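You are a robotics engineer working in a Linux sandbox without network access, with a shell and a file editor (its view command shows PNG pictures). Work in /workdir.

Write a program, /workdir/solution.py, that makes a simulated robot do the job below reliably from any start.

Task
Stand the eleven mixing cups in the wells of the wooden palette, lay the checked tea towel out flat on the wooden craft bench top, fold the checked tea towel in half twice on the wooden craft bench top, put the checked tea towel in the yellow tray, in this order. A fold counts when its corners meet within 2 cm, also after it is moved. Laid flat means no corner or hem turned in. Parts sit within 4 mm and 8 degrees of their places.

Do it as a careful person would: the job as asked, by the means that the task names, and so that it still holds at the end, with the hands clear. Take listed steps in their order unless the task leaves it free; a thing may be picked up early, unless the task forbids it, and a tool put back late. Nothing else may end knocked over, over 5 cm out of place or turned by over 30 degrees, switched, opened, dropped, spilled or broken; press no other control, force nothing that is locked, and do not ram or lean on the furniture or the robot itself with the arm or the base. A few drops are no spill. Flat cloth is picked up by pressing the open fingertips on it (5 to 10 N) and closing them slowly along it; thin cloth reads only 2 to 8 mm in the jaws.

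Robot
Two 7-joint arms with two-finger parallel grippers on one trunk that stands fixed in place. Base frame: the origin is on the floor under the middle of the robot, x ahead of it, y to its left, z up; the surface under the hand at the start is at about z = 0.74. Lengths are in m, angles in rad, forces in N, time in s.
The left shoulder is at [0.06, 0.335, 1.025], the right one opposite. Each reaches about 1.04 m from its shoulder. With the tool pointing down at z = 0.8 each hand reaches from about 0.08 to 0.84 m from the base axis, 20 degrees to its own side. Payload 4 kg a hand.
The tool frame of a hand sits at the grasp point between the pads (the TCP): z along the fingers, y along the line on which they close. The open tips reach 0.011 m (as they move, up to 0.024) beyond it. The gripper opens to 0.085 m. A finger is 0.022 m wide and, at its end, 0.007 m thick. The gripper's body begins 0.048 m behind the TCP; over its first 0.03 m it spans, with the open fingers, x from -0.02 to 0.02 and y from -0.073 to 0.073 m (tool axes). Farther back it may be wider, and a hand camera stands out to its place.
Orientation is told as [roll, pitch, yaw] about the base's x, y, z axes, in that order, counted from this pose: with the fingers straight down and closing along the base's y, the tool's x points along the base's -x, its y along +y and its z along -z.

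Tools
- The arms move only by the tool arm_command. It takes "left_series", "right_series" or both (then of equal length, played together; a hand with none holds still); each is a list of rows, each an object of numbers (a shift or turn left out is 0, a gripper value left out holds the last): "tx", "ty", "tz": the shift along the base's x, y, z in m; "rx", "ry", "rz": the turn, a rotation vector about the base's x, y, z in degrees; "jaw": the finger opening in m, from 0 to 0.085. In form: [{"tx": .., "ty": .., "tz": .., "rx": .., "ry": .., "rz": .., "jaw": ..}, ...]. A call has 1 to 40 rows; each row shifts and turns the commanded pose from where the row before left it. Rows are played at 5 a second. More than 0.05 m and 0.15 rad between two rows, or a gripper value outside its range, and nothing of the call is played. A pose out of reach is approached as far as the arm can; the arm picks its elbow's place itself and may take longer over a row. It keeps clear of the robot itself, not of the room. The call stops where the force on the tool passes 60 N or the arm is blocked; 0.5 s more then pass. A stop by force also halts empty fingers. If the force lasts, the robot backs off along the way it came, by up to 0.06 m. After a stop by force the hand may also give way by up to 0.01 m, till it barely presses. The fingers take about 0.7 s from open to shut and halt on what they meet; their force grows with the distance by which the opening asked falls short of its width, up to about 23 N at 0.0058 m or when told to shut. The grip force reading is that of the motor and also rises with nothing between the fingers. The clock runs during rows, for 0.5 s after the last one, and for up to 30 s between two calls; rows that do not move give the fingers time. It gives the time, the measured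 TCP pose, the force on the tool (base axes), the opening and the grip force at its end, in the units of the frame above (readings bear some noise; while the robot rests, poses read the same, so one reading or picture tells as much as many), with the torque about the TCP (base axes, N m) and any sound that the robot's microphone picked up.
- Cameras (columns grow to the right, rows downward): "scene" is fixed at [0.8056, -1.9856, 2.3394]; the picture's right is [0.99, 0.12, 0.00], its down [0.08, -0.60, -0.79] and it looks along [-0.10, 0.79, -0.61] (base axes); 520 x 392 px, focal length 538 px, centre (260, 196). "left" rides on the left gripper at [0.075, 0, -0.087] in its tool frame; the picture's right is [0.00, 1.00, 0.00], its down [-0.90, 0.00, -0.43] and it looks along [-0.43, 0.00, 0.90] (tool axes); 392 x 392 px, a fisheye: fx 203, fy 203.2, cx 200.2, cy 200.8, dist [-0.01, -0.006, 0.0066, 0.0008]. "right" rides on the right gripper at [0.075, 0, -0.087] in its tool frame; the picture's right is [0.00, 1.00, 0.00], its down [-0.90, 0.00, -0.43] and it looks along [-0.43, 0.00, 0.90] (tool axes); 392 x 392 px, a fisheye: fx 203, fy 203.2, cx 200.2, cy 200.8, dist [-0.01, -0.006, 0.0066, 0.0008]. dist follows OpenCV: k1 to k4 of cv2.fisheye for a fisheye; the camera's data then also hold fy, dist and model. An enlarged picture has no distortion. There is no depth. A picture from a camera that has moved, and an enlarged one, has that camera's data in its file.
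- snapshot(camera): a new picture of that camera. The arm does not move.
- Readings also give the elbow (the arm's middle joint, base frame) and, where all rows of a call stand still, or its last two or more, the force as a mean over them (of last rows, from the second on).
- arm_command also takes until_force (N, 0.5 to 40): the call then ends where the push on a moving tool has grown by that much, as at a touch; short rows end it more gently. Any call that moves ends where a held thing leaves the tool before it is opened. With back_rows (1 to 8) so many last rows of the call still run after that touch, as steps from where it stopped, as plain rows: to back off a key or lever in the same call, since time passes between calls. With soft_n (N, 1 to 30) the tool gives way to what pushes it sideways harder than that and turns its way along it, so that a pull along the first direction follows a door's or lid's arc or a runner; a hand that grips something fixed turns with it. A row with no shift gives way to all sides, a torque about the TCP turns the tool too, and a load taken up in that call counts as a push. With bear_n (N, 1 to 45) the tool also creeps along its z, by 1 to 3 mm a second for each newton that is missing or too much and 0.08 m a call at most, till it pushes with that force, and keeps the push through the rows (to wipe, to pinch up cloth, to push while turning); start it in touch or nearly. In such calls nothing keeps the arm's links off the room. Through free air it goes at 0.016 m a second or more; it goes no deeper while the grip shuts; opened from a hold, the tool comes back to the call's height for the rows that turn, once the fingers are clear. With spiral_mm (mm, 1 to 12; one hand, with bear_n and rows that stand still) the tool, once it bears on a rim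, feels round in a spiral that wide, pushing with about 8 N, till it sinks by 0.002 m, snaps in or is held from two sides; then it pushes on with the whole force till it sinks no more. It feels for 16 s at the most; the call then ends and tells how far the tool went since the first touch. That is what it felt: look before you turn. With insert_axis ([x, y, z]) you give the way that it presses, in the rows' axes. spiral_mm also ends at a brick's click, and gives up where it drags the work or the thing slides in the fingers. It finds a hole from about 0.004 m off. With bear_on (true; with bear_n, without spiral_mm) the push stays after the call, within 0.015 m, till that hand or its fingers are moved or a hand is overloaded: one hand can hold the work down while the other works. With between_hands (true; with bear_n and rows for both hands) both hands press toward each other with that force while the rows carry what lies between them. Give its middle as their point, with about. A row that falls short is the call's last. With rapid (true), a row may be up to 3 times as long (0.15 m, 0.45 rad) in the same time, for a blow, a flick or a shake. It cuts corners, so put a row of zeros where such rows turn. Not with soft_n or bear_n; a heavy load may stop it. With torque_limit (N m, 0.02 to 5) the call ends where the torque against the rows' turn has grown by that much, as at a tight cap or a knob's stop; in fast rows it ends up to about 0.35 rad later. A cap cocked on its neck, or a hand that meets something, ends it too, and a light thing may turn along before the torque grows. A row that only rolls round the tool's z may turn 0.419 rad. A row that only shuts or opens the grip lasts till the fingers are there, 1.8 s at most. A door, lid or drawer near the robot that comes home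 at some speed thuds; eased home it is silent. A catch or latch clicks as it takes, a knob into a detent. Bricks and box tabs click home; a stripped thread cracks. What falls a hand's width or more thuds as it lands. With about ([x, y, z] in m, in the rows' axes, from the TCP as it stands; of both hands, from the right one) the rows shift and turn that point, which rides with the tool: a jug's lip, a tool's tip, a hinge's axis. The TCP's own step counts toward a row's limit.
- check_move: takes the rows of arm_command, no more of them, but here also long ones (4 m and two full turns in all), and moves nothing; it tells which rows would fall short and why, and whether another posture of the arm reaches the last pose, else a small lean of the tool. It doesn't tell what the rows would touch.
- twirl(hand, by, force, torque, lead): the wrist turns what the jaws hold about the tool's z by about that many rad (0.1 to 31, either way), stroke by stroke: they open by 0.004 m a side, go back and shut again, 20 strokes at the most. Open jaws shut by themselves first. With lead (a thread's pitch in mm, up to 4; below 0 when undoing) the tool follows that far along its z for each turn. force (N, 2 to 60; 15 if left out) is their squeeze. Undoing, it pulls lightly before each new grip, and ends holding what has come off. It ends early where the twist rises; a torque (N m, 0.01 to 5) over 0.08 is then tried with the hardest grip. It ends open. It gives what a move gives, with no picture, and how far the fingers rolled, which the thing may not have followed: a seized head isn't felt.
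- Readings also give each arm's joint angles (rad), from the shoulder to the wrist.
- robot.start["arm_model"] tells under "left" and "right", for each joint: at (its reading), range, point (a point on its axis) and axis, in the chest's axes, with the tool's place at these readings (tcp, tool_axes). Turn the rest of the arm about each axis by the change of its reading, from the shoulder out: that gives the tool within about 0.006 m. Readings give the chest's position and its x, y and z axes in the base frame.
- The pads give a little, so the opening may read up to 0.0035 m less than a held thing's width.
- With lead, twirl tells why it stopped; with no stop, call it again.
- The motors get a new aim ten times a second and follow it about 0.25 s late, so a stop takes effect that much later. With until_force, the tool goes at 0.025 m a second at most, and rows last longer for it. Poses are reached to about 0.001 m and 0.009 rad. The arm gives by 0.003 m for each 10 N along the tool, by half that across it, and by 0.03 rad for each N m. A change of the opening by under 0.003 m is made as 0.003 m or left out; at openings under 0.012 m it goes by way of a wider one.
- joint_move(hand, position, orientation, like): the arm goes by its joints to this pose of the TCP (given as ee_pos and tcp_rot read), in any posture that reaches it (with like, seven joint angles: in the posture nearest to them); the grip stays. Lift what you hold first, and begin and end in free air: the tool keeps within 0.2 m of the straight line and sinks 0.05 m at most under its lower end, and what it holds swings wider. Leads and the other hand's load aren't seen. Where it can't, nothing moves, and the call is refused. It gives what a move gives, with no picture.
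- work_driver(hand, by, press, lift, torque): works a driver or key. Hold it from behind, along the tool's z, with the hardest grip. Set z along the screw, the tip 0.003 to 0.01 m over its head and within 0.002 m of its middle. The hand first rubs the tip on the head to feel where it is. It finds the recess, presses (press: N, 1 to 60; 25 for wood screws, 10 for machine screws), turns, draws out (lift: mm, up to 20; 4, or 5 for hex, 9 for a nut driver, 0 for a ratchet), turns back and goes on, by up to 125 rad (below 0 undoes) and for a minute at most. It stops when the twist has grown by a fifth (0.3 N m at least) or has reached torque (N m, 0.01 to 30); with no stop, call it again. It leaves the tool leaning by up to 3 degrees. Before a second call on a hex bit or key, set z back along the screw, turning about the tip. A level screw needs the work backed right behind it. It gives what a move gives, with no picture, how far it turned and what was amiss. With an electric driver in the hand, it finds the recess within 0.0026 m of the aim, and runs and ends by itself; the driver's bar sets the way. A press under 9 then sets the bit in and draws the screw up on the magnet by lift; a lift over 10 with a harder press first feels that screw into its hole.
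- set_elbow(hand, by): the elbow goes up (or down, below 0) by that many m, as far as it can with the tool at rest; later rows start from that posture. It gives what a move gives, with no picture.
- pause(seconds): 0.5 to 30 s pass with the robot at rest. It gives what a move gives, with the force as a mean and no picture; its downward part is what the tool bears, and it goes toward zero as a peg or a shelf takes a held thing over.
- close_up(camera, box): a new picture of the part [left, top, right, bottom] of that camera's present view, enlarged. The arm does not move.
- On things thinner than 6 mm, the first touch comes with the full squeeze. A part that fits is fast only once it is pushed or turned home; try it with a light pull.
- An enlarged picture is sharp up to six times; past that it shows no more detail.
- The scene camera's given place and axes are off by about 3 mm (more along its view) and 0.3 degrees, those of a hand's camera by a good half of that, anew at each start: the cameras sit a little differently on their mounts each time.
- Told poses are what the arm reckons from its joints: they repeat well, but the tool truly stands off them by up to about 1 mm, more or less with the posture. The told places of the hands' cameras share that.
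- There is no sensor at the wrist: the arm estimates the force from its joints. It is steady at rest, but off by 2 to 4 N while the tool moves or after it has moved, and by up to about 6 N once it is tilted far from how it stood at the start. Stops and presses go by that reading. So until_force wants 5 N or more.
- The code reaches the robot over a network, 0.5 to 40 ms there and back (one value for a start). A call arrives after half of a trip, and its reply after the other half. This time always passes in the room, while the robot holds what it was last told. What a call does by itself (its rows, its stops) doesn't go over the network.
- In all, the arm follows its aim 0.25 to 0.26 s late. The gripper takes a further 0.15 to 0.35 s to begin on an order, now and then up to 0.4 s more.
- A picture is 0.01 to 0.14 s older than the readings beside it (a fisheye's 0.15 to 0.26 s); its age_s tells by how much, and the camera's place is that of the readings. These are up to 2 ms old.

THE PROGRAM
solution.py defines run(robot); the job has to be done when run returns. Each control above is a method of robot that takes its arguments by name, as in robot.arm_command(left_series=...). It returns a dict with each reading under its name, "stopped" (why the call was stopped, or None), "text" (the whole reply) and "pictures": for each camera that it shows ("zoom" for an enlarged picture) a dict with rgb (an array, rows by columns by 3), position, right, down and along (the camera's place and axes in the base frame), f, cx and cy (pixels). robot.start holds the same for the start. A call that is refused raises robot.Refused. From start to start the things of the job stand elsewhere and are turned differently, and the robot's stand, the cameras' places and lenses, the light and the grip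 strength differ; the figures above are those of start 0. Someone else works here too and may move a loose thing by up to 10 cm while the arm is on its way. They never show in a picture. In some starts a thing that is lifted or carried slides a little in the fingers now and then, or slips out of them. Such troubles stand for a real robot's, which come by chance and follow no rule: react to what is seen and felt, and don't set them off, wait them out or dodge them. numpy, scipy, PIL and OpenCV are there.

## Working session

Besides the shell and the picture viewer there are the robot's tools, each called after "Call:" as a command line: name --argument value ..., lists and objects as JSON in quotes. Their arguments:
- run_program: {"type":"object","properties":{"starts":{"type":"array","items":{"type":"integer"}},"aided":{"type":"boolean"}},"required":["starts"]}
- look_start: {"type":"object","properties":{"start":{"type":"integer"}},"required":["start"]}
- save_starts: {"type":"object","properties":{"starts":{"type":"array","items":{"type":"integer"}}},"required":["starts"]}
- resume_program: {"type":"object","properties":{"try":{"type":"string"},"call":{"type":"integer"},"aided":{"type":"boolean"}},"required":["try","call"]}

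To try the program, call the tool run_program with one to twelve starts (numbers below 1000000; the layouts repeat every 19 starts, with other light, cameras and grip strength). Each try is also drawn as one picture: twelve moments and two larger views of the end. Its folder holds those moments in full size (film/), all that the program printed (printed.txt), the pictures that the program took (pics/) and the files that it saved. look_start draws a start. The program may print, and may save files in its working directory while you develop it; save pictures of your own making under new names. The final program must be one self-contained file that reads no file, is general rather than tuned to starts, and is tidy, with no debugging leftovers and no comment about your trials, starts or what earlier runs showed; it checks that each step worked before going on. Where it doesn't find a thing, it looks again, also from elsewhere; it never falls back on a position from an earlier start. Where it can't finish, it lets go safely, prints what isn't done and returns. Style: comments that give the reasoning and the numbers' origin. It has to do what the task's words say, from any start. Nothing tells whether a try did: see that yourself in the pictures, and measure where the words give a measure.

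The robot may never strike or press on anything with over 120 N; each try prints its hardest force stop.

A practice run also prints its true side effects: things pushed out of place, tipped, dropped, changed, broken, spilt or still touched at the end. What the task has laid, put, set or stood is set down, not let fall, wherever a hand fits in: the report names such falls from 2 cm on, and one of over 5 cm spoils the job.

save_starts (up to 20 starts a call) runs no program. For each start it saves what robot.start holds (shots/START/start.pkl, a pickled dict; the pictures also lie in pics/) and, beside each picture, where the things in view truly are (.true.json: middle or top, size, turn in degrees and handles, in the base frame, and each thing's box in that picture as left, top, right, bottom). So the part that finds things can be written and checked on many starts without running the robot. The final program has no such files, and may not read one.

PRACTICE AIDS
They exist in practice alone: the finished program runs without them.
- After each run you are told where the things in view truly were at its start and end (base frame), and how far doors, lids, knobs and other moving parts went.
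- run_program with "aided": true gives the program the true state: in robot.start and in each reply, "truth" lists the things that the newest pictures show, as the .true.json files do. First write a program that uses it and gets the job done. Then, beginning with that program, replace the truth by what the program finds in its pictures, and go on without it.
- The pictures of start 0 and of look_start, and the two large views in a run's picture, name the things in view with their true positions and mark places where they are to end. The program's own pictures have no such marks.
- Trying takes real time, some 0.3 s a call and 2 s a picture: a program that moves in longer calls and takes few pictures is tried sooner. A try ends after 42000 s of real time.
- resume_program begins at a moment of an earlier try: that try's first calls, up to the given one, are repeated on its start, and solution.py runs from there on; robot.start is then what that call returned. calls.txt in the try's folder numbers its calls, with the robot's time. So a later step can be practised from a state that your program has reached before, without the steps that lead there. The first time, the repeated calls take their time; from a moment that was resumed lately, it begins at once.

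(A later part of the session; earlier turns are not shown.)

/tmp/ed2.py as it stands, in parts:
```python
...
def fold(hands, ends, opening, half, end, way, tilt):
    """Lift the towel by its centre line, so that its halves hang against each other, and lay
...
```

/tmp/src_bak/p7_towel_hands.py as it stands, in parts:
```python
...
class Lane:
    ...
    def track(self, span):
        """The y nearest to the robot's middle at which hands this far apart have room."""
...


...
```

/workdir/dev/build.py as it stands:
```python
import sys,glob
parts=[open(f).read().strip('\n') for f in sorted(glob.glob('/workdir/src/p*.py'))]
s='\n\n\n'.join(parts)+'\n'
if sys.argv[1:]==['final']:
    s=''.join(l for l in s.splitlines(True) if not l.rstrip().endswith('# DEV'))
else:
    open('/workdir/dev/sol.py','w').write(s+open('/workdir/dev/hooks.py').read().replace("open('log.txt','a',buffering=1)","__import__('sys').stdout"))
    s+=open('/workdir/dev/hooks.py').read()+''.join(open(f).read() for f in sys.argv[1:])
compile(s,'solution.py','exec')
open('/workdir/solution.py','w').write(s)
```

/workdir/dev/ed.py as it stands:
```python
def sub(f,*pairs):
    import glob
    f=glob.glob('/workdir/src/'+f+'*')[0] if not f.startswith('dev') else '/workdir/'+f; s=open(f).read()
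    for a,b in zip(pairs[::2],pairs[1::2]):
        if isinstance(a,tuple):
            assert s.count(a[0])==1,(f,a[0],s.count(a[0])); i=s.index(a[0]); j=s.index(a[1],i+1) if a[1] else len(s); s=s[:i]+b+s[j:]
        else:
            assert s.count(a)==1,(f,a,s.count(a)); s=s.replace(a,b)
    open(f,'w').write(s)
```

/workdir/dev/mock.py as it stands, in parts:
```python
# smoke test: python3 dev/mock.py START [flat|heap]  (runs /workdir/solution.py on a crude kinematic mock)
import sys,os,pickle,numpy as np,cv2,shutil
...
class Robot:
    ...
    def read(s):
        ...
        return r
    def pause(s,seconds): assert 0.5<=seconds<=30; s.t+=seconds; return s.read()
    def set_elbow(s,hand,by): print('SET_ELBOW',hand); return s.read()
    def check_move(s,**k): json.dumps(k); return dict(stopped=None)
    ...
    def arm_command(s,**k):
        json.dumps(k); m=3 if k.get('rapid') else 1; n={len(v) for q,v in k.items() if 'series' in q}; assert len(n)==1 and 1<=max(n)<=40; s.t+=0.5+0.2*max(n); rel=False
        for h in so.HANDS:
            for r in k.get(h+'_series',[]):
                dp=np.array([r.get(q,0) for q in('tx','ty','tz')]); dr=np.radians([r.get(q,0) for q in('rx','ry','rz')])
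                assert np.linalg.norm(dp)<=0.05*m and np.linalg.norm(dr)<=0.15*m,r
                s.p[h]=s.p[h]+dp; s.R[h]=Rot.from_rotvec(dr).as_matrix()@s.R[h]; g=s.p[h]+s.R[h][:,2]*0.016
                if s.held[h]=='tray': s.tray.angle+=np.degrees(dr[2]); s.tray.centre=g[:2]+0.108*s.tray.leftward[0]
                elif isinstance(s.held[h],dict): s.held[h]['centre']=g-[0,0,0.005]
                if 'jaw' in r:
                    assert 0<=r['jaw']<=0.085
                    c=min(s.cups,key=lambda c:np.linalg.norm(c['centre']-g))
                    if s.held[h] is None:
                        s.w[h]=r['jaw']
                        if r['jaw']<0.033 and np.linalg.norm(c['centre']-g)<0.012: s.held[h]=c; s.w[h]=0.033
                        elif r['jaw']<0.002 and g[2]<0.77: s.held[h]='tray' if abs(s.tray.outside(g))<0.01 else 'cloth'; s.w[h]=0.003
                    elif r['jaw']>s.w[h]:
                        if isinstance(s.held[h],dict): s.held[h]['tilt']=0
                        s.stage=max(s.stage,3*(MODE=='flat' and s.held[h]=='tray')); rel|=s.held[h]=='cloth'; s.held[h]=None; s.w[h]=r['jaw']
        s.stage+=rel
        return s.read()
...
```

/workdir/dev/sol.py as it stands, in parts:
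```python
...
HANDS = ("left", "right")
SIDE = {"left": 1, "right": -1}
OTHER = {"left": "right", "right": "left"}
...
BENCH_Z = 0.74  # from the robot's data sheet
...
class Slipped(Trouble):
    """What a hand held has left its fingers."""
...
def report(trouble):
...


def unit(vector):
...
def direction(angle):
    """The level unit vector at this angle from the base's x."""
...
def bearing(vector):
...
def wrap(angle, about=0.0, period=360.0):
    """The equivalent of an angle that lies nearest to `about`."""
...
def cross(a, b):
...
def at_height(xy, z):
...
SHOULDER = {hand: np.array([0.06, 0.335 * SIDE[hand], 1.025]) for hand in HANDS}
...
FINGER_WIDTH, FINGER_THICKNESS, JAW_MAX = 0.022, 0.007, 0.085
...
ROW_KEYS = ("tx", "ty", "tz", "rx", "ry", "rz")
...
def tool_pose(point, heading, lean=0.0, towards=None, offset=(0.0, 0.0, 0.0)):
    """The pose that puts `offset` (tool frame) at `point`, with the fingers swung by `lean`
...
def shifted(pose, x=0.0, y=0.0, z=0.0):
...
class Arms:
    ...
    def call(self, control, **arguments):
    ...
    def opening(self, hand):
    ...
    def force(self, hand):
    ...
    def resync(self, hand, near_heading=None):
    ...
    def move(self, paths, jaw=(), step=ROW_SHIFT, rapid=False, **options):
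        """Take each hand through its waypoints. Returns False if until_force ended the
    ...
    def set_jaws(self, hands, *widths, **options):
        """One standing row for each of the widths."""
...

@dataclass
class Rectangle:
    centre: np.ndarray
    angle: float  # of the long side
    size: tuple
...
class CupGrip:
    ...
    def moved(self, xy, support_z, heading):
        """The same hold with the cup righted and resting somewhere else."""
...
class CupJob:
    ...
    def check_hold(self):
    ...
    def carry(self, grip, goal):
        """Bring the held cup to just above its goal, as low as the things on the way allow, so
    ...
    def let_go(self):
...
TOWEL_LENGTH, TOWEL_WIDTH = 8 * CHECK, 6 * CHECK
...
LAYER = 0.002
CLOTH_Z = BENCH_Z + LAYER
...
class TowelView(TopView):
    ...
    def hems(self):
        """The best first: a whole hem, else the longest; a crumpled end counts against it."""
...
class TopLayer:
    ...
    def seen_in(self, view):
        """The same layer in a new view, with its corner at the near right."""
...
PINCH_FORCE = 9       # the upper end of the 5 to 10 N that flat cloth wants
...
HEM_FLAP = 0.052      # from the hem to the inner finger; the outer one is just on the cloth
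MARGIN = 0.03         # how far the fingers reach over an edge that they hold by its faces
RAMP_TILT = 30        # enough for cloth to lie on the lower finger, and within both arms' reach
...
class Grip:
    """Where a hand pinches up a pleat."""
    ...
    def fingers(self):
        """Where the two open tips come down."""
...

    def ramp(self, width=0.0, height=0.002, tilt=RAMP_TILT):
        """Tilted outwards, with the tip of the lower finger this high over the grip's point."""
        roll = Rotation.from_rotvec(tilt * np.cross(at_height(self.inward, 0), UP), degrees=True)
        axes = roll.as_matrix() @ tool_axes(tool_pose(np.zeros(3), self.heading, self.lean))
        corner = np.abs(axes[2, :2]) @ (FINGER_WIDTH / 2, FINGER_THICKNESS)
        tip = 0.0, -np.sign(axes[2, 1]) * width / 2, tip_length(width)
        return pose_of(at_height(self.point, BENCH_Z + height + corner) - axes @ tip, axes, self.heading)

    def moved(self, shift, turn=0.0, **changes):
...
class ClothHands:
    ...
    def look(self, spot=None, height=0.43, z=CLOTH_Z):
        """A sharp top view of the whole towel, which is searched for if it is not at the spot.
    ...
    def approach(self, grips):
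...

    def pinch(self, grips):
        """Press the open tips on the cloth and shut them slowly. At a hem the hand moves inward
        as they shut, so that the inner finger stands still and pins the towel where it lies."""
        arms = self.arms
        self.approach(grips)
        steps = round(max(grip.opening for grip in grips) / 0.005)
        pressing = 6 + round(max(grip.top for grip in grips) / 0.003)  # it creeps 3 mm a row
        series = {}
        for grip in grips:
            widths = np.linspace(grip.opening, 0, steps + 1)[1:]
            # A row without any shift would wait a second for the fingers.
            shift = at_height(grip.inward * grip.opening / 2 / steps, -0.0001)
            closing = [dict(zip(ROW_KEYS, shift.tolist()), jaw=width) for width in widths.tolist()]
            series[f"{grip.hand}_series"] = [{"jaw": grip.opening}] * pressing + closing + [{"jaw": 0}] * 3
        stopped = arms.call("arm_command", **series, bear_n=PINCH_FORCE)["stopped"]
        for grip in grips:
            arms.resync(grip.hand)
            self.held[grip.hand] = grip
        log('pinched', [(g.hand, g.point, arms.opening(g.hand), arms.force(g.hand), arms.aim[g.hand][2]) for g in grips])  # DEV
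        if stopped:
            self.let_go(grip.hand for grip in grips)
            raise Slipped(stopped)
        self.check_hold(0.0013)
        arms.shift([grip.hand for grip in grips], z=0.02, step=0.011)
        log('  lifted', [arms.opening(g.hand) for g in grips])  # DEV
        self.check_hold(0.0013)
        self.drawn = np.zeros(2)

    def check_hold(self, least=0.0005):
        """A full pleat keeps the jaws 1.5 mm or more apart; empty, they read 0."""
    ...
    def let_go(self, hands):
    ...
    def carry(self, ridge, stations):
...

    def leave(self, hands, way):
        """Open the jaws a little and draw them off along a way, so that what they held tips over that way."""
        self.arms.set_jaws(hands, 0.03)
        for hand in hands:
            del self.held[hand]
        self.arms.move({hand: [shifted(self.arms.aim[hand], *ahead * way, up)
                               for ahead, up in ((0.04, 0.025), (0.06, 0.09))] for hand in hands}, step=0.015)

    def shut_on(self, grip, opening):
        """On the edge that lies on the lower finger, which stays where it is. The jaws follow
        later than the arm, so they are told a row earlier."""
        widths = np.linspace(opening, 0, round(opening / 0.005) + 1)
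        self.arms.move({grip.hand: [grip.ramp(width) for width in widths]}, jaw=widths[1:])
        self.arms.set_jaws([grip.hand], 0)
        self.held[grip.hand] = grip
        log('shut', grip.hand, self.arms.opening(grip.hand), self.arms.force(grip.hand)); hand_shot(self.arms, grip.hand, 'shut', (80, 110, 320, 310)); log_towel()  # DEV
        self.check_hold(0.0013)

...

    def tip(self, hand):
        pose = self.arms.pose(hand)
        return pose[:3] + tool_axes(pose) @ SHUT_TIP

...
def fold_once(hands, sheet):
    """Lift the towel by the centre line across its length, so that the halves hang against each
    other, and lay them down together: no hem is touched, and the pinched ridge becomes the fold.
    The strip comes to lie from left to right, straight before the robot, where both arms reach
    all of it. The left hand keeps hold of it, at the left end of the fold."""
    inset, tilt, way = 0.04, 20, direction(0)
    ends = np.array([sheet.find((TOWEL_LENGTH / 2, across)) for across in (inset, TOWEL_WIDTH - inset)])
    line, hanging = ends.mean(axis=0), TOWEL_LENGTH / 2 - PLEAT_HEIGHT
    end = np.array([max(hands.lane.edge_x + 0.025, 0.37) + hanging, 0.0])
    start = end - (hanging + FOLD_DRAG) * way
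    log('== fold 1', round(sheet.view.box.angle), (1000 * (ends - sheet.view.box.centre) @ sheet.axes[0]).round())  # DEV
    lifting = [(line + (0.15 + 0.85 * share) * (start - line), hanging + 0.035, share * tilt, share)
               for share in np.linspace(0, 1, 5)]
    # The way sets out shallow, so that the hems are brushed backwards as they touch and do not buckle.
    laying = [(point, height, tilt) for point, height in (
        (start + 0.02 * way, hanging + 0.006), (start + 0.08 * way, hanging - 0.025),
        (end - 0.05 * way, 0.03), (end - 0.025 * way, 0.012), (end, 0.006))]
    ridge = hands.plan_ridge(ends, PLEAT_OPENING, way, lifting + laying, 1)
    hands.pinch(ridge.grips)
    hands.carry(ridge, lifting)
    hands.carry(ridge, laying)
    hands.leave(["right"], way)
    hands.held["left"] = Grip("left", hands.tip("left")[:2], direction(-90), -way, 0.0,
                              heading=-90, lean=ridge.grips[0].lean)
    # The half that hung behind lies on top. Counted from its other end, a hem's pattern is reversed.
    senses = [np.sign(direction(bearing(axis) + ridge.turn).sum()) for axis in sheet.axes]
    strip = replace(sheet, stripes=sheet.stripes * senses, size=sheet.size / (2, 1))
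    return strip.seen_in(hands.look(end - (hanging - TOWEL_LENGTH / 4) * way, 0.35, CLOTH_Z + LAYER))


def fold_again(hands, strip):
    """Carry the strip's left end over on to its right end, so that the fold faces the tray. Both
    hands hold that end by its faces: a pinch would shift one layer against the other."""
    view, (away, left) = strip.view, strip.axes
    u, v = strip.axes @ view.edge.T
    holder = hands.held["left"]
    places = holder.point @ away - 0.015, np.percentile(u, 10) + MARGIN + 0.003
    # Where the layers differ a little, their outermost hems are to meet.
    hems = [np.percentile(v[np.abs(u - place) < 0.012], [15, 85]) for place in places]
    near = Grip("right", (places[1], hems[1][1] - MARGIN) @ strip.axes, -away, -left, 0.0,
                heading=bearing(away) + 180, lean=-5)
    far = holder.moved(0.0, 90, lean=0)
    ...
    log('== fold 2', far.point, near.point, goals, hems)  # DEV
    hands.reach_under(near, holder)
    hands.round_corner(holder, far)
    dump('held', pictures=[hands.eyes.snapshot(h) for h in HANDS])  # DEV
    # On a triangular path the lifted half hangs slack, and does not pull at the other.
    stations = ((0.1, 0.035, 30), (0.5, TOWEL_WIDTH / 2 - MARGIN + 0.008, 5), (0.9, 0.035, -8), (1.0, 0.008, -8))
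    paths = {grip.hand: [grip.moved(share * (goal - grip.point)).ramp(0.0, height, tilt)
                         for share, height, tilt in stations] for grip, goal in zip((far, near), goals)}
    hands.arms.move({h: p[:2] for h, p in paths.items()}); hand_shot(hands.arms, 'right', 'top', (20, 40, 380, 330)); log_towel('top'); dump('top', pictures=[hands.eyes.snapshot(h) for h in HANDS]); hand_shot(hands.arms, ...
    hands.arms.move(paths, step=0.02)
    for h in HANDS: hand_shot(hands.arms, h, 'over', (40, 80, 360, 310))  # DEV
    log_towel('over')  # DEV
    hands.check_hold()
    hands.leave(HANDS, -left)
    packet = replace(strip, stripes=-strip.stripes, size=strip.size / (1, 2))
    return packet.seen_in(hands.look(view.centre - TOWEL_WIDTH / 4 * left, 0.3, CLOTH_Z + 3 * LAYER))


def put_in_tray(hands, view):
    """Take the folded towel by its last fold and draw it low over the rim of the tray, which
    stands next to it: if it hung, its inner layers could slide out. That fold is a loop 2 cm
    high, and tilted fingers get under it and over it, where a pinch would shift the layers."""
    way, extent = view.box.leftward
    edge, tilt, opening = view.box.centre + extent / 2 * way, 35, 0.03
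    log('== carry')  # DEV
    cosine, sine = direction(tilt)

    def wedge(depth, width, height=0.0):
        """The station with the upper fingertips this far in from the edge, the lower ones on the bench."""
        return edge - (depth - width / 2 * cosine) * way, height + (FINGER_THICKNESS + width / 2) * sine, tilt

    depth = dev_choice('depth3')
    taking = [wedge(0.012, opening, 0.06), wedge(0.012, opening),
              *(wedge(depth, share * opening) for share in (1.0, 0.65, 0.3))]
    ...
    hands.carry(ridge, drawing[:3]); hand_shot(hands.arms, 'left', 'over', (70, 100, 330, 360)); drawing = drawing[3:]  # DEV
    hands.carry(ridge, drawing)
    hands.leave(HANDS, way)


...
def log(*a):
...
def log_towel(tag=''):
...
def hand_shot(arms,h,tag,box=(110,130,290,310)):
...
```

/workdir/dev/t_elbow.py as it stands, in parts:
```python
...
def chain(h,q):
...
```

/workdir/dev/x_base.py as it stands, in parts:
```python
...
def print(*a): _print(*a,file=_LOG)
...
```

View /workdir/view/m.jpg

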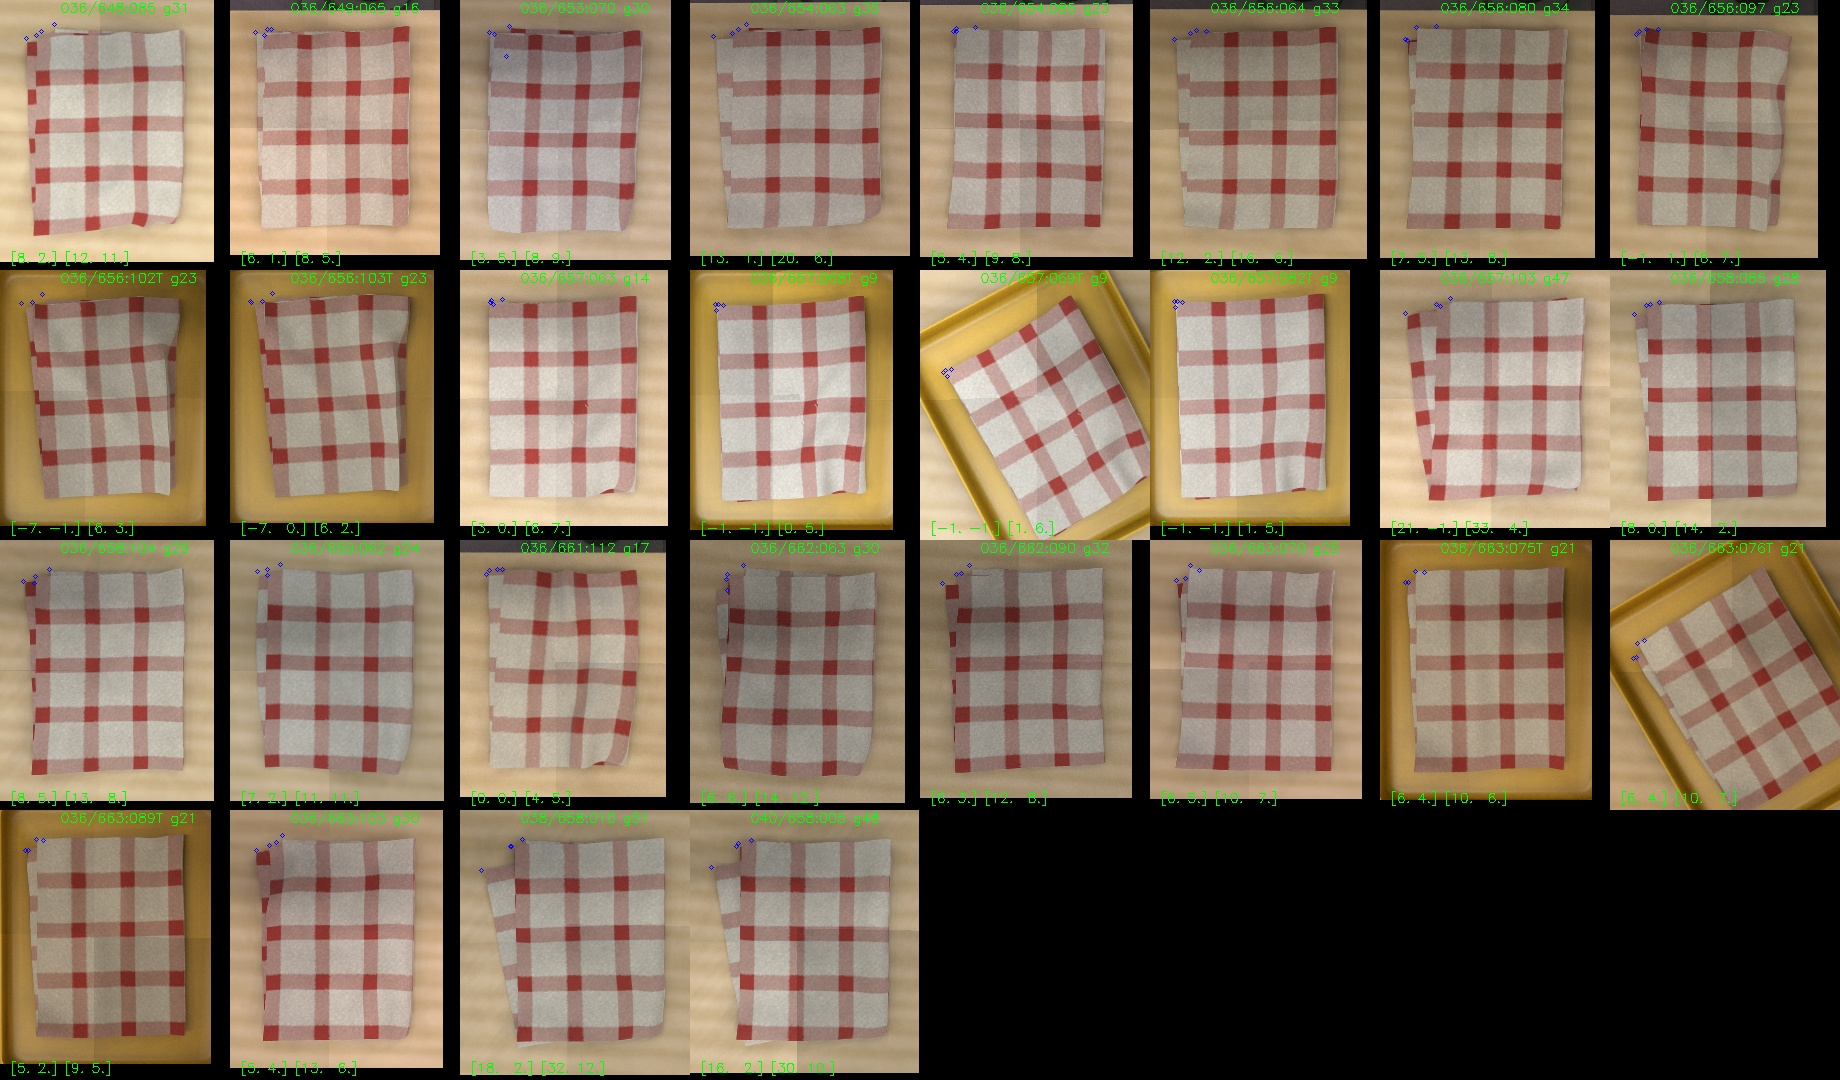

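```bash
cd /workdir
for d in runs/036_*; do grep -B2 "== fold 2" $d/log.txt | grep TRUE | awk '{printf "%s ", $NF}'; done; echo
python3 - <<'E'
import sys; sys.path.insert(0,'dev')
from ed import sub
sub('p7',('MARGIN = 0.03 ','\n\n@dataclass\nclass Lane'),'',
'height=0.002, tilt=RAMP_TILT):','height=0.002, tilt=0.0):',
('    def pinch(self, grips):','        self.check_hold(0.0013)\n        arms.shift'),
'''    def gather(self, grips, gap):
        """Press the open tips on the cloth and shut them slowly to a gap. At a hem the hand moves
        inward as they shut, so that the inner finger stands still and pins the towel where it lies."""
        arms = self.arms
        self.approach(grips)
        steps = round((max(grip.opening for grip in grips) - gap) / 0.005)
        pressing = 6 + round(max(grip.top for grip in grips) / 0.003)  # it creeps 3 mm a row
        series = {}
        for grip in grips:
            widths = np.linspace(grip.opening, gap, steps + 1)[1:]
            # A row without any shift would wait a second for the fingers.
            shift = at_height(grip.inward * grip.opening / 2 / steps, -0.0001)
            closing = [dict(zip(ROW_KEYS, shift.tolist()), jaw=width) for width in widths.tolist()]
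            series[f"{grip.hand}_series"] = [{"jaw": grip.opening}] * pressing + closing + [{"jaw": gap}] * 3
        stopped = arms.call("arm_command", **series, bear_n=PINCH_FORCE)["stopped"]
        for grip in grips:
            arms.resync(grip.hand)
        log('pinched', [(g.hand, g.point, arms.opening(g.hand), arms.force(g.hand), arms.aim[g.hand][2]) for g in grips])  # DEV
        if stopped:
            self.let_go(grip.hand for grip in grips)
            raise Slipped(stopped)

    def pinch(self, grips):
        """Take up a pleat with each grip."""
        arms = self.arms
        self.gather(grips, 0.0)
        self.held.update({grip.hand: grip for grip in grips})
''',
('    def shut_on(self, grip, opening):','    def tip(self, hand):'),
'''    def take_edge(self, grip, tilt, height, advance):
        """Take something that stands off the bench by its faces. The tilted hand slides its lower
        finger under it, and goes on by `advance` and up to a height as the jaws shut. They follow
        later than the arm, so they are told a row earlier."""
        arms, hand = self.arms, grip.hand

        def pose(short, width, above):
            return grip.moved(-short * grip.inward).ramp(width, 0.001 + above, tilt)

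        entry = advance + 0.03
        arms.move({hand: pose(entry, grip.opening, 0.03)}, jaw=grip.opening)
        arms.move({hand: pose(entry, grip.opening, 0.0)}, step=0.008); hand_shot(arms, hand, 'before', (60, 90, 340, 330))  # DEV
        arms.move({hand: [pose(short, grip.opening, 0.0) for short in (entry, advance)]}, step=0.008)
        hand_shot(arms, hand, 'under', (60, 90, 340, 330)); log_towel('under')  # DEV
        shares = np.linspace(1, 0, round(grip.opening / 0.005) + 1)
        arms.move({hand: [pose(share * advance, share * grip.opening, (1 - share) * height) for share in shares]},
                  jaw=shares[1:] * grip.opening)
        arms.set_jaws([hand], 0)
        self.held[hand] = grip
        log('shut', hand, arms.opening(hand), arms.force(hand), self.tip(hand)); hand_shot(arms, hand, 'shut', (60, 90, 340, 330)); log_towel()  # DEV
        self.check_hold(0.0013)

    def take_corner(self, hand, point, inward):
        """Take all layers of a flat corner by their faces. No finger is thin enough to slide
        under them, so the other hand first gathers them into an arch, which raises the tip."""
        across = direction(bearing(inward) + 90)
        arch = Grip(OTHER[hand], point + 0.08 * inward, inward, np.zeros(2), JAW_MAX, heading=bearing(inward), lean=-25)
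        grip = Grip(hand, point + 0.045 * inward, across, inward, 0.06, heading=bearing(across))
        self.arms.move({hand: grip.moved(-0.06 * inward).ramp(grip.opening, 0.03, 45)}, jaw=grip.opening)
        self.gather([arch], 0.04)
        hand_shot(self.arms, arch.hand, 'arch', (60, 90, 340, 330)); log_towel('arch')  # DEV
        self.take_edge(grip, 45, 0.02, 0.03)
        self.arms.shift([arch.hand], *0.03 * inward, 0.07, step=0.02)
        self.arms.move({hand: grip.moved(-0.005 * inward).ramp(0.0, 0.003, 15)}, step=0.01)
        hand_shot(self.arms, hand, 'down', (60, 90, 340, 330)); log_towel('down')  # DEV

''')
sub('p8',('    hands.leave(["right"], way)','    # The half that hung'),'    hands.leave(HANDS, way)\n',
" The left hand keeps hold of it, at the left end of the fold.","",
('    view, (away, left) = strip.view','    hands.arms.move({h: p[:2]'),
'''    def hems(place):
        """The strip's two ends at a place; where the layers differ, those that stick out."""
        u, v = strip.axes @ (strip.view.edge - place).T
        return np.percentile(v[np.abs(u) < 0.012], [15, 85])

    away, left = strip.axes
    near = strip.view.centre + np.percentile((strip.view.edge - strip.view.centre) @ away, 10) * away
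    ends = hems(near + 0.025 * away)
    log('== fold 2', near + ends[1] * left, ends)  # DEV
    hands.arms.move({"left": tool_pose(at_height(strip.view.centre, BENCH_Z + 0.2), -45, -25)})
    hands.take_corner("right", near + ends[1] * left, unit(away - left))
    strip = strip.seen_in(hands.look(strip.view.centre, 0.35, CLOTH_Z + LAYER))
    view, (away, left) = strip.view, strip.axes
    far = view.centre + (np.percentile((view.edge - view.centre) @ away, 90) - 0.015) * away
    far += (hems(far - 0.015 * away)[0] + TOWEL_WIDTH - 0.028) * left
    hands.take_edge(Grip("left", far, -left, -away, 0.035, heading=bearing(-left), lean=10), 30, 0.0, 0.008)
    corner = hands.tip("right")[:2]
    ways = {"left": TOWEL_WIDTH - 2 * 0.028, "right": -2 * hems(corner)[0] - np.ptp(ends)}
    log('ways', ways, corner, far)  # DEV
    # On a triangular path the lifted half hangs slack, and does not pull at the other.
    stations = ((0.15, 0.04, 0.3, 15, 12), (0.5, 0.118, 0.5, 0, 20), (0.85, 0.045, 0.85, -4, 8), (1.0, 0.01, 1.0, -5, 0))
    paths = {hand: [replace(grip, point=hands.tip(hand)[:2])
                    .moved(-share * ways[hand] * left, turned * 2 * wrap(bearing(-left) - bearing(grip.inward)),
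                           lean=-SIDE[hand] * lean).ramp(0.0, height, tilt)
                    for share, height, turned, tilt, lean in stations] for hand, grip in hands.held.items()}
''',
"    hands.leave(HANDS, -left)\n","    hands.leave({'left': unit(away - 0.5 * left), 'right': unit(-away - left)})\n",
"    hands.leave(HANDS, way)\n    # The half","    hands.leave(dict.fromkeys(HANDS, way))\n    # The half",
"    hands.carry(ridge, drawing)\n    hands.leave(HANDS, way)","    hands.carry(ridge, drawing)\n    hands.leave(dict.fromkeys(HANDS, way))")
sub('p7',('    def leave(self','    def take_edge'),'''    def leave(self, ways):
        """Open the jaws a little and draw each hand off along its way, so that what it held tips over that way."""
        self.arms.set_jaws(ways, 0.03)
        self.held = {}
        self.arms.move({hand: [shifted(self.arms.aim[hand], *ahead * way, up)
                               for ahead, up in ((0.04, 0.025), (0.06, 0.09))] for hand, way in ways.items()}, step=0.015)

''')
E
sed -n '/def viewing_pose/,/^class/p;/def resting_pose/,/^def/p' src/p2* | head -50; cat dev/t_elbow.py | head -30
```

```text
0.768 0.751 0.751 0.753 0.754 0.763 0.755 0.754 0.752 0.752 0.752 0.747 0.749 0.755 0.749 0.756 0.755 0.755 0.755 
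def viewing_pose(hand, xy, height, heading=0.0):
    """The pose with the camera this high above a point of the bench. With the fingers down
    it sees 31 degrees to either side along the heading, and far more across it."""
    return reaching_pose(hand, at_height(xy, BENCH_Z + height), heading, CAMERA_IN_TOOL)


def resting_pose(hand, heading=0.0):
def resting_pose(hand, heading=0.0):
    """Out of the other hand's way and sight."""
    """Out of the other hand's way and sight."""
    return tool_pose([0.42, 0.34 if hand == "left" else -0.42, 1.03], heading)
    return tool_pose([0.42, 0.34 if hand == "left" else -0.42, 1.03], heading)
import sys; sys.path.insert(0,'/workdir/dev')
from sol import *
from kin import AM,CH,Rot
def chain(h,q):
    m=AM[h]; R=np.eye(3); t=np.zeros(3); P=[];A=[]
    for a,p,d in zip(np.array(m['axis']),np.array(m['point']),np.array(q)-m['at']):
        P.append(R@p+t+CH); A.append(R@a); r=Rot.from_rotvec(a*d).as_matrix(); t=t+R@(p-r@p); R=R@r
    return R@m['tcp']+t+CH,R@np.array(m['tool_axes']).T,np.array(P),np.array(A)
def follow(h,q,a,b,n):
    ys=[]
    for pose in np.linspace(a,b,n+1)[1:]:
        for _ in range(6):
            p,R,P,A=chain(h,q); J=np.vstack([np.cross(A,p-P).T,A.T])
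            q=q+np.linalg.pinv(J)@np.r_[pose[:3]-p,Rot.from_matrix(tool_axes(pose)@R.T).as_rotvec()]
        ys.append(P[3][1])
    return q,P[3],max(ys)
if __name__=='__main__':
  for n in (5,40):
    h='left'; q=np.array([-0.1,0.1,-0.1,1.6,0,1.4,0]); a=tool_pose([0.42,0.335,1.08],0)
    for b in [a,resting_pose(h),viewing_pose(h,(0.48,0.33),0.43),viewing_pose(h,(0.585,0.16),0.43),tool_pose([0.59,0.05,0.84],4),tool_pose([0.59,0.05,0.777],4),tool_pose([0.59,0.18,0.777],4),viewing_pose(h,(0.585,0.286),0.43),resting_pose(h,-90)]:
        q,e,m=follow(h,q,a,b,n); a=b; print(n,b[:4].round(2),q.round(2),e.round(2))
  q=np.array([0.1,0.5,0,1.3,0,1.4,-0.1]); print(follow(h,q,tool_pose([0.55,0.3,1.03],0),tool_pose([0.55,0.3,1.03],-135),20))
```

```bash
cd /workdir && grep -n "take_corner\|def gather" src/* | head; python3 - <<'E'
s=open('dev/mock.py').read()
if 'def track' not in s:
    s=s.replace("    def set_elbow(","""    def track(s,k):
        from t_elbow import chain
        if not hasattr(s,'q'): s.q={h:np.array([0,0.2,0,1.6,0,1.3,0.]) for h in so.HANDS}
        p={h:s.p[h].copy() for h in so.HANDS}; R=dict(s.R); cl=9; m={h:[0,0,9,0,0,-9] for h in so.HANDS}
        for i in range(max(len(v) for q,v in k.items() if 'series' in q)):
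            balls=[]
            for h in so.HANDS:
                r=k.get(h+'_series',[{}]*40)[i]; p[h]=p[h]+[r.get(q,0) for q in('tx','ty','tz')]; R[h]=Rot.from_rotvec(np.radians([r.get(q,0) for q in('rx','ry','rz')])).as_matrix()@R[h]
                for _ in range(5):
                    a,b,P,A=chain(h,s.q[h]); s.q[h]=s.q[h]+np.linalg.pinv(np.vstack([np.cross(A,a-P).T,A.T]))@np.r_[p[h]-a,Rot.from_matrix(R[h]@b.T).as_rotvec()]
                w=p[h]-0.31*R[h][:,2]; q=s.q[h]; J=[p[h]-0.05*R[h][:,2],w,P[3],so.SHOULDER[h]]; balls.append(np.vstack([p[h]+R[h]@[0.05,0,-0.1],*(np.linspace(a,b,12) for a,b in zip(J,J[1:]))]))
                o=m[h]; m[h]=[max(o[0],np.linalg.norm(w-so.SHOULDER[h])),max(o[1],abs(q[4])),min(o[2],q[5]),max(o[3],q[5]),max(o[4],abs(q[6])),max(o[5],P[3][1])]
            cl=min(cl,np.linalg.norm(balls[0][:,None]-balls[1],axis=-1).min()-0.09)
        print(so.DEV['calls']+1,'clear %.3f'%cl,*[f"| {h[0]} {(p[h]+0.024*R[h][:,2]).round(3)} span,q5,q6,q6,q7,ely {np.round(m[h],2)}" for h in so.HANDS if h+'_series' in k])
    def set_elbow(""").replace("        json.dumps(k); m=3","        if os.environ.get('KIN'): s.track(k)\n        json.dumps(k); m=3")
    open('dev/mock.py','w').write(s)
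import sys; sys.path.insert(0,'dev')
from ed import sub
sub('p8','''    hands.take_edge(Grip("left", far, -left, -away, 0.035, heading=bearing(-left), lean=10), 30, 0.0, 0.008)
''','''    try:
        hands.take_edge(Grip("left", far, -left, -away, 0.035, heading=bearing(-left)), 28, 0.0, 0.008)
    except Slipped as trouble:
        report(trouble)
        hands.let_go(["left"])
        hands.pinch([Grip("left", far + 0.002 * away, -left, -away, 0.035, heading=bearing(-left))])
        hand_shot(hands.arms, 'left', 'pinch', (60, 90, 340, 330))  # DEV
''')
sub('p7',"ramp(width, 0.001 + above, tilt)","ramp(width, above, tilt)")
E
sed -i 's/elif r\[.jaw.\]<0.002 and g\[2\]<0.77:/elif r["jaw"]<0.002 and g[2]<0.785:/' dev/mock.py; python3 dev/build.py dev/y10.py && KIN=1 N=32 python3 dev/mock.py 654 exp | grep -v TRUE
```

```text
src/p7_towel_hands.py:241:    def gather(self, grips, gap):
src/p7_towel_hands.py:361:    def take_corner(self, hand, point, inward):
src/p8_towel_job.py:258:    hands.take_corner("right", near + ends[1] * left, unit(away - left))
[25 46s 22r] True [1. 1.] {}
[25 46s 22r] == fold 2 [0.3672 0.1423] [-0.1451  0.1463]
[30 58s 22r] pinched [('left', array([0.4257, 0.0877]), 0.04, array([0, 0, 0]), 0.7587262777104239)]
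[38 65s 27r] shut right 0.003 [0 0 0] [0.4001 0.1116 0.7649]
[49 71s 38r] look [([0.367, 0.143], 0, 0.05), ([0.377, -0.149], 1, 0.05), ([0.572, -0.142], 2, 0.06), ([0.561, 0.148], 1, 0.07)] hems [4.0, 6.0, 4.0, 6.0, 6.0, 4.0, 4.0, 
[56 78s 41r] shut left 0.003 [0 0 0] [0.5468 0.1217 0.7433]
[57 78s 42r] ways {'left': 0.2368, 'right': 0.2352689265961998} [0.3965 0.115 ] [0.5468 0.1217]
[78 95s 58r] look [([0.368, 0.141], 0, 0.04), ([0.378, -0.147], 1, 0.05), ([0.571, -0.14], 2, 0.06), ([0.56, 0.146], 1, 0.08)] hems [4.0, 6.0, 4.0, 6.0, 6.0, 4.0, 6.0, 4.
[78 95s 58r]   layers [[2.0, 2.0], [1.0, -63.0], [1.0, 178.0]]
[78 95s 58r] RESULT est 240.9
[78 95s 58r] RESULT [195. 195.] share 0.481 body [45. 92.] box [46. 93.]
[78 95s 58r] CRASH Traceback (most recent call last):
  File "/workdir/solution.py", line 2341, in run
    try: experiment(setup(robot))
         ~~~~~~~~~~^^^^^^^^^^^^^^
  File "/workdir/solution.py", line 2345, in experiment
    packet=fold_again(job.hands,strip); job.check_folds(packet)
                                        ~~~~~~~~~~~~~~~^^^^^^^^
  File "/workdir/solution.py", line 2165, in check_folds
    raise Trouble("the corners of the folded towel do not meet")
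solution.Trouble: the corners of the folded towel do not meet

3 clear 0.342 | l [0.42  0.34  1.006] span,q5,q6,q6,q7,ely [0.51 0.02 1.24 1.39 1.58 0.34] | r [ 0.57  -0.161  1.059] span,q5,q6,q6,q7,ely [ 0.65  0.17  1.41  1.61  1.14 -0.3 ]
11 clear 0.040 | l [ 0.437 -0.094  0.83 ] span,q5,q6,q6,q7,ely [0.55 0.17 0.84 1.18 1.35 0.34] | r [ 0.65  -0.086  0.828] span,q5,q6,q6,q7,ely [ 0.65  0.16  1.22  1.57  1.02 -0.2 ]
12 clear 0.052 | l [ 0.437 -0.094  0.745] span,q5,q6,q6,q7,ely [0.55 0.14 0.66 0.78 1.06 0.09] | r [ 0.65  -0.086  0.743] span,q5,q6,q6,q7,ely [ 0.65  0.04  1.05  1.15  0.33 -0.19]
13 clear 0.070 | l [ 0.437 -0.094  0.745] span,q5,q6,q6,q7,ely [0.54 0.14 0.66 0.66 1.06 0.07] | r [ 0.65  -0.086  0.743] span,q5,q6,q6,q7,ely [ 0.64  0.04  1.05  1.05  0.33 -0.19]
14 clear 0.063 | l [ 0.437 -0.094  0.765] span,q5,q6,q6,q7,ely [0.54 0.14 0.68 0.7  1.06 0.08] | r [ 0.65  -0.086  0.763] span,q5,q6,q6,q7,ely [ 0.64  0.04  1.07  1.09  0.33 -0.19]
15 clear 0.022 | l [0.274 0.106 0.956] span,q5,q6,q6,q7,ely [0.56 0.28 0.74 1.24 1.15 0.31] | r [ 0.274 -0.106  0.954] span,q5,q6,q6,q7,ely [ 0.66  0.27  1.11  1.45  1.99 -0.19]
16 clear 0.095 | l [0.553 0.106 0.747] span,q5,q6,q6,q7,ely [0.63 0.27 1.13 1.27 1.32 0.3 ] | r [ 0.553 -0.106  0.746] span,q5,q6,q6,q7,ely [ 0.65  0.37  1.28  1.42  1.96 -0.16]
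17 clear 0.095 | l [0.553 0.106 0.747] span,q5,q6,q6,q7,ely [0.63 0.16 1.27 1.27 1.32 0.26] | r [ 0.553 -0.106  0.746] span,q5,q6,q6,q7,ely [ 0.65  0.37  1.42  1.42  1.73 -0.16]
18 clear 0.095 | l [0.613 0.106 0.837] span,q5,q6,q6,q7,ely [0.7  0.16 1.31 1.66 1.32 0.26] | r [ 0.613 -0.106  0.836] span,q5,q6,q6,q7,ely [ 0.72  0.38  1.46  1.82  1.82 -0.17]
19 clear 0.103 | l [0.42  0.34  1.006] span,q5,q6,q6,q7,ely [0.69 0.15 1.24 1.61 1.59 0.34] | r [ 0.472 -0.075  0.979] span,q5,q6,q6,q7,ely [ 0.71  0.35  1.29  1.77  1.69 -0.18]
26 clear -0.050 | l [0.462 0.007 0.918] span,q5,q6,q6,q7,ely [0.69 0.12 1.26 1.86 1.36 0.33]
27 clear -0.069 | r [0.374 0.136 0.793] span,q5,q6,q6,q7,ely [0.65 0.59 1.15 1.45 0.72 0.04]
28 clear -0.025 | l [0.422 0.091 0.823] span,q5,q6,q6,q7,ely [0.63 0.06 1.4  1.61 0.1  0.15]
29 clear -0.038 | l [0.422 0.091 0.738] span,q5,q6,q6,q7,ely [0.58 0.07 1.23 1.33 0.1  0.15]
30 clear -0.038 | l [0.422 0.091 0.737] span,q5,q6,q6,q7,ely [0.58 0.07 1.23 1.23 0.09 0.13]
32 clear -0.038 | r [0.374 0.136 0.793] span,q5,q6,q6,q7,ely [0.65 0.59 1.45 1.45 0.72 0.04]
33 clear -0.034 | r [0.374 0.136 0.763] span,q5,q6,q6,q7,ely [0.65 0.59 1.41 1.44 0.75 0.05]
35 clear -0.019 | r [0.396 0.115 0.763] span,q5,q6,q6,q7,ely [0.65 0.61 1.34 1.41 0.75 0.05]
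37 clear -0.011 | r [0.4   0.111 0.765] span,q5,q6,q6,q7,ely [0.63 0.61 1.34 1.35 0.75 0.04]
38 clear -0.009 | r [0.4   0.111 0.765] span,q5,q6,q6,q7,ely [0.63 0.61 1.34 1.34 0.75 0.04]
40 clear -0.007 | l [0.444 0.071 0.807] span,q5,q6,q6,q7,ely [0.61 0.06 1.28 1.44 0.1  0.14]
41 clear -0.001 | r [0.397 0.115 0.744] span,q5,q6,q6,q7,ely [0.62 0.57 0.96 1.23 0.72 0.02]
43 clear 0.040 | l [0.469 0.074 0.979] span,q5,q6,q6,q7,ely [0.6  0.13 1.28 1.41 0.91 0.27]
50 clear 0.023 | l [0.569 0.123 0.781] span,q5,q6,q6,q7,ely [0.7  0.1  1.3  1.73 1.17 0.26]
51 clear 0.018 | l [0.569 0.123 0.751] span,q5,q6,q6,q7,ely [0.7  0.04 1.68 1.71 1.18 0.24]
53 clear 0.018 | l [0.539 0.121 0.751] span,q5,q6,q6,q7,ely [0.7  0.04 1.55 1.68 1.18 0.25]
55 clear 0.028 | l [0.547 0.122 0.743] span,q5,q6,q6,q7,ely [0.68 0.04 1.55 1.57 1.17 0.25]
56 clear 0.028 | l [0.547 0.122 0.743] span,q5,q6,q6,q7,ely [0.68 0.04 1.57 1.57 1.17 0.25]
58 clear 0.033 | l [0.551 0.003 0.861] span,q5,q6,q6,q7,ely [0.7  0.26 1.34 1.74 1.06 0.25] | r [ 0.401 -0.003  0.861] span,q5,q6,q6,q7,ely [ 0.57  0.43  0.56  0.95  1.21 -0.05]
64 clear 0.045 | l [ 0.555 -0.115  0.75 ] span,q5,q6,q6,q7,ely [0.7  0.48 1.27 1.69 2.12 0.15] | r [ 0.405 -0.12   0.75 ] span,q5,q6,q6,q7,ely [ 0.42  0.35  0.35  0.55  1.28 -0.17]
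67 clear 0.045 | l [ 0.555 -0.115  0.75 ] span,q5,q6,q6,q7,ely [0.69 0.48 1.35 1.35 2.12 0.04] | r [ 0.405 -0.12   0.75 ] span,q5,q6,q6,q7,ely [ 0.38  0.07  0.35  0.35  1.21 -0.21]
68 clear 0.057 | l [ 0.579 -0.115  0.832] span,q5,q6,q6,q7,ely [0.72 0.49 1.41 1.62 2.19 0.06] | r [ 0.364 -0.164  0.84 ] span,q5,q6,q6,q7,ely [ 0.37  0.07  0.35  0.56  1.2  -0.22]
69 clear 0.112 | l [0.42  0.34  1.006] span,q5,q6,q6,q7,ely [0.71 0.45 1.16 1.53 1.99 0.34] | r [ 0.472 -0.149  0.929] span,q5,q6,q6,q7,ely [ 0.51  0.28  0.58  1.12  1.09 -0.28]
72 clear 0.215 | l [0.42  0.34  1.006] span,q5,q6,q6,q7,ely [0.48 0.   1.24 1.24 1.6  0.34] | r [ 0.468 -0.051  0.929] span,q5,q6,q6,q7,ely [ 0.55  0.31  1.19  1.19  0.71 -0.28]
mock time 95.39999999999999
```

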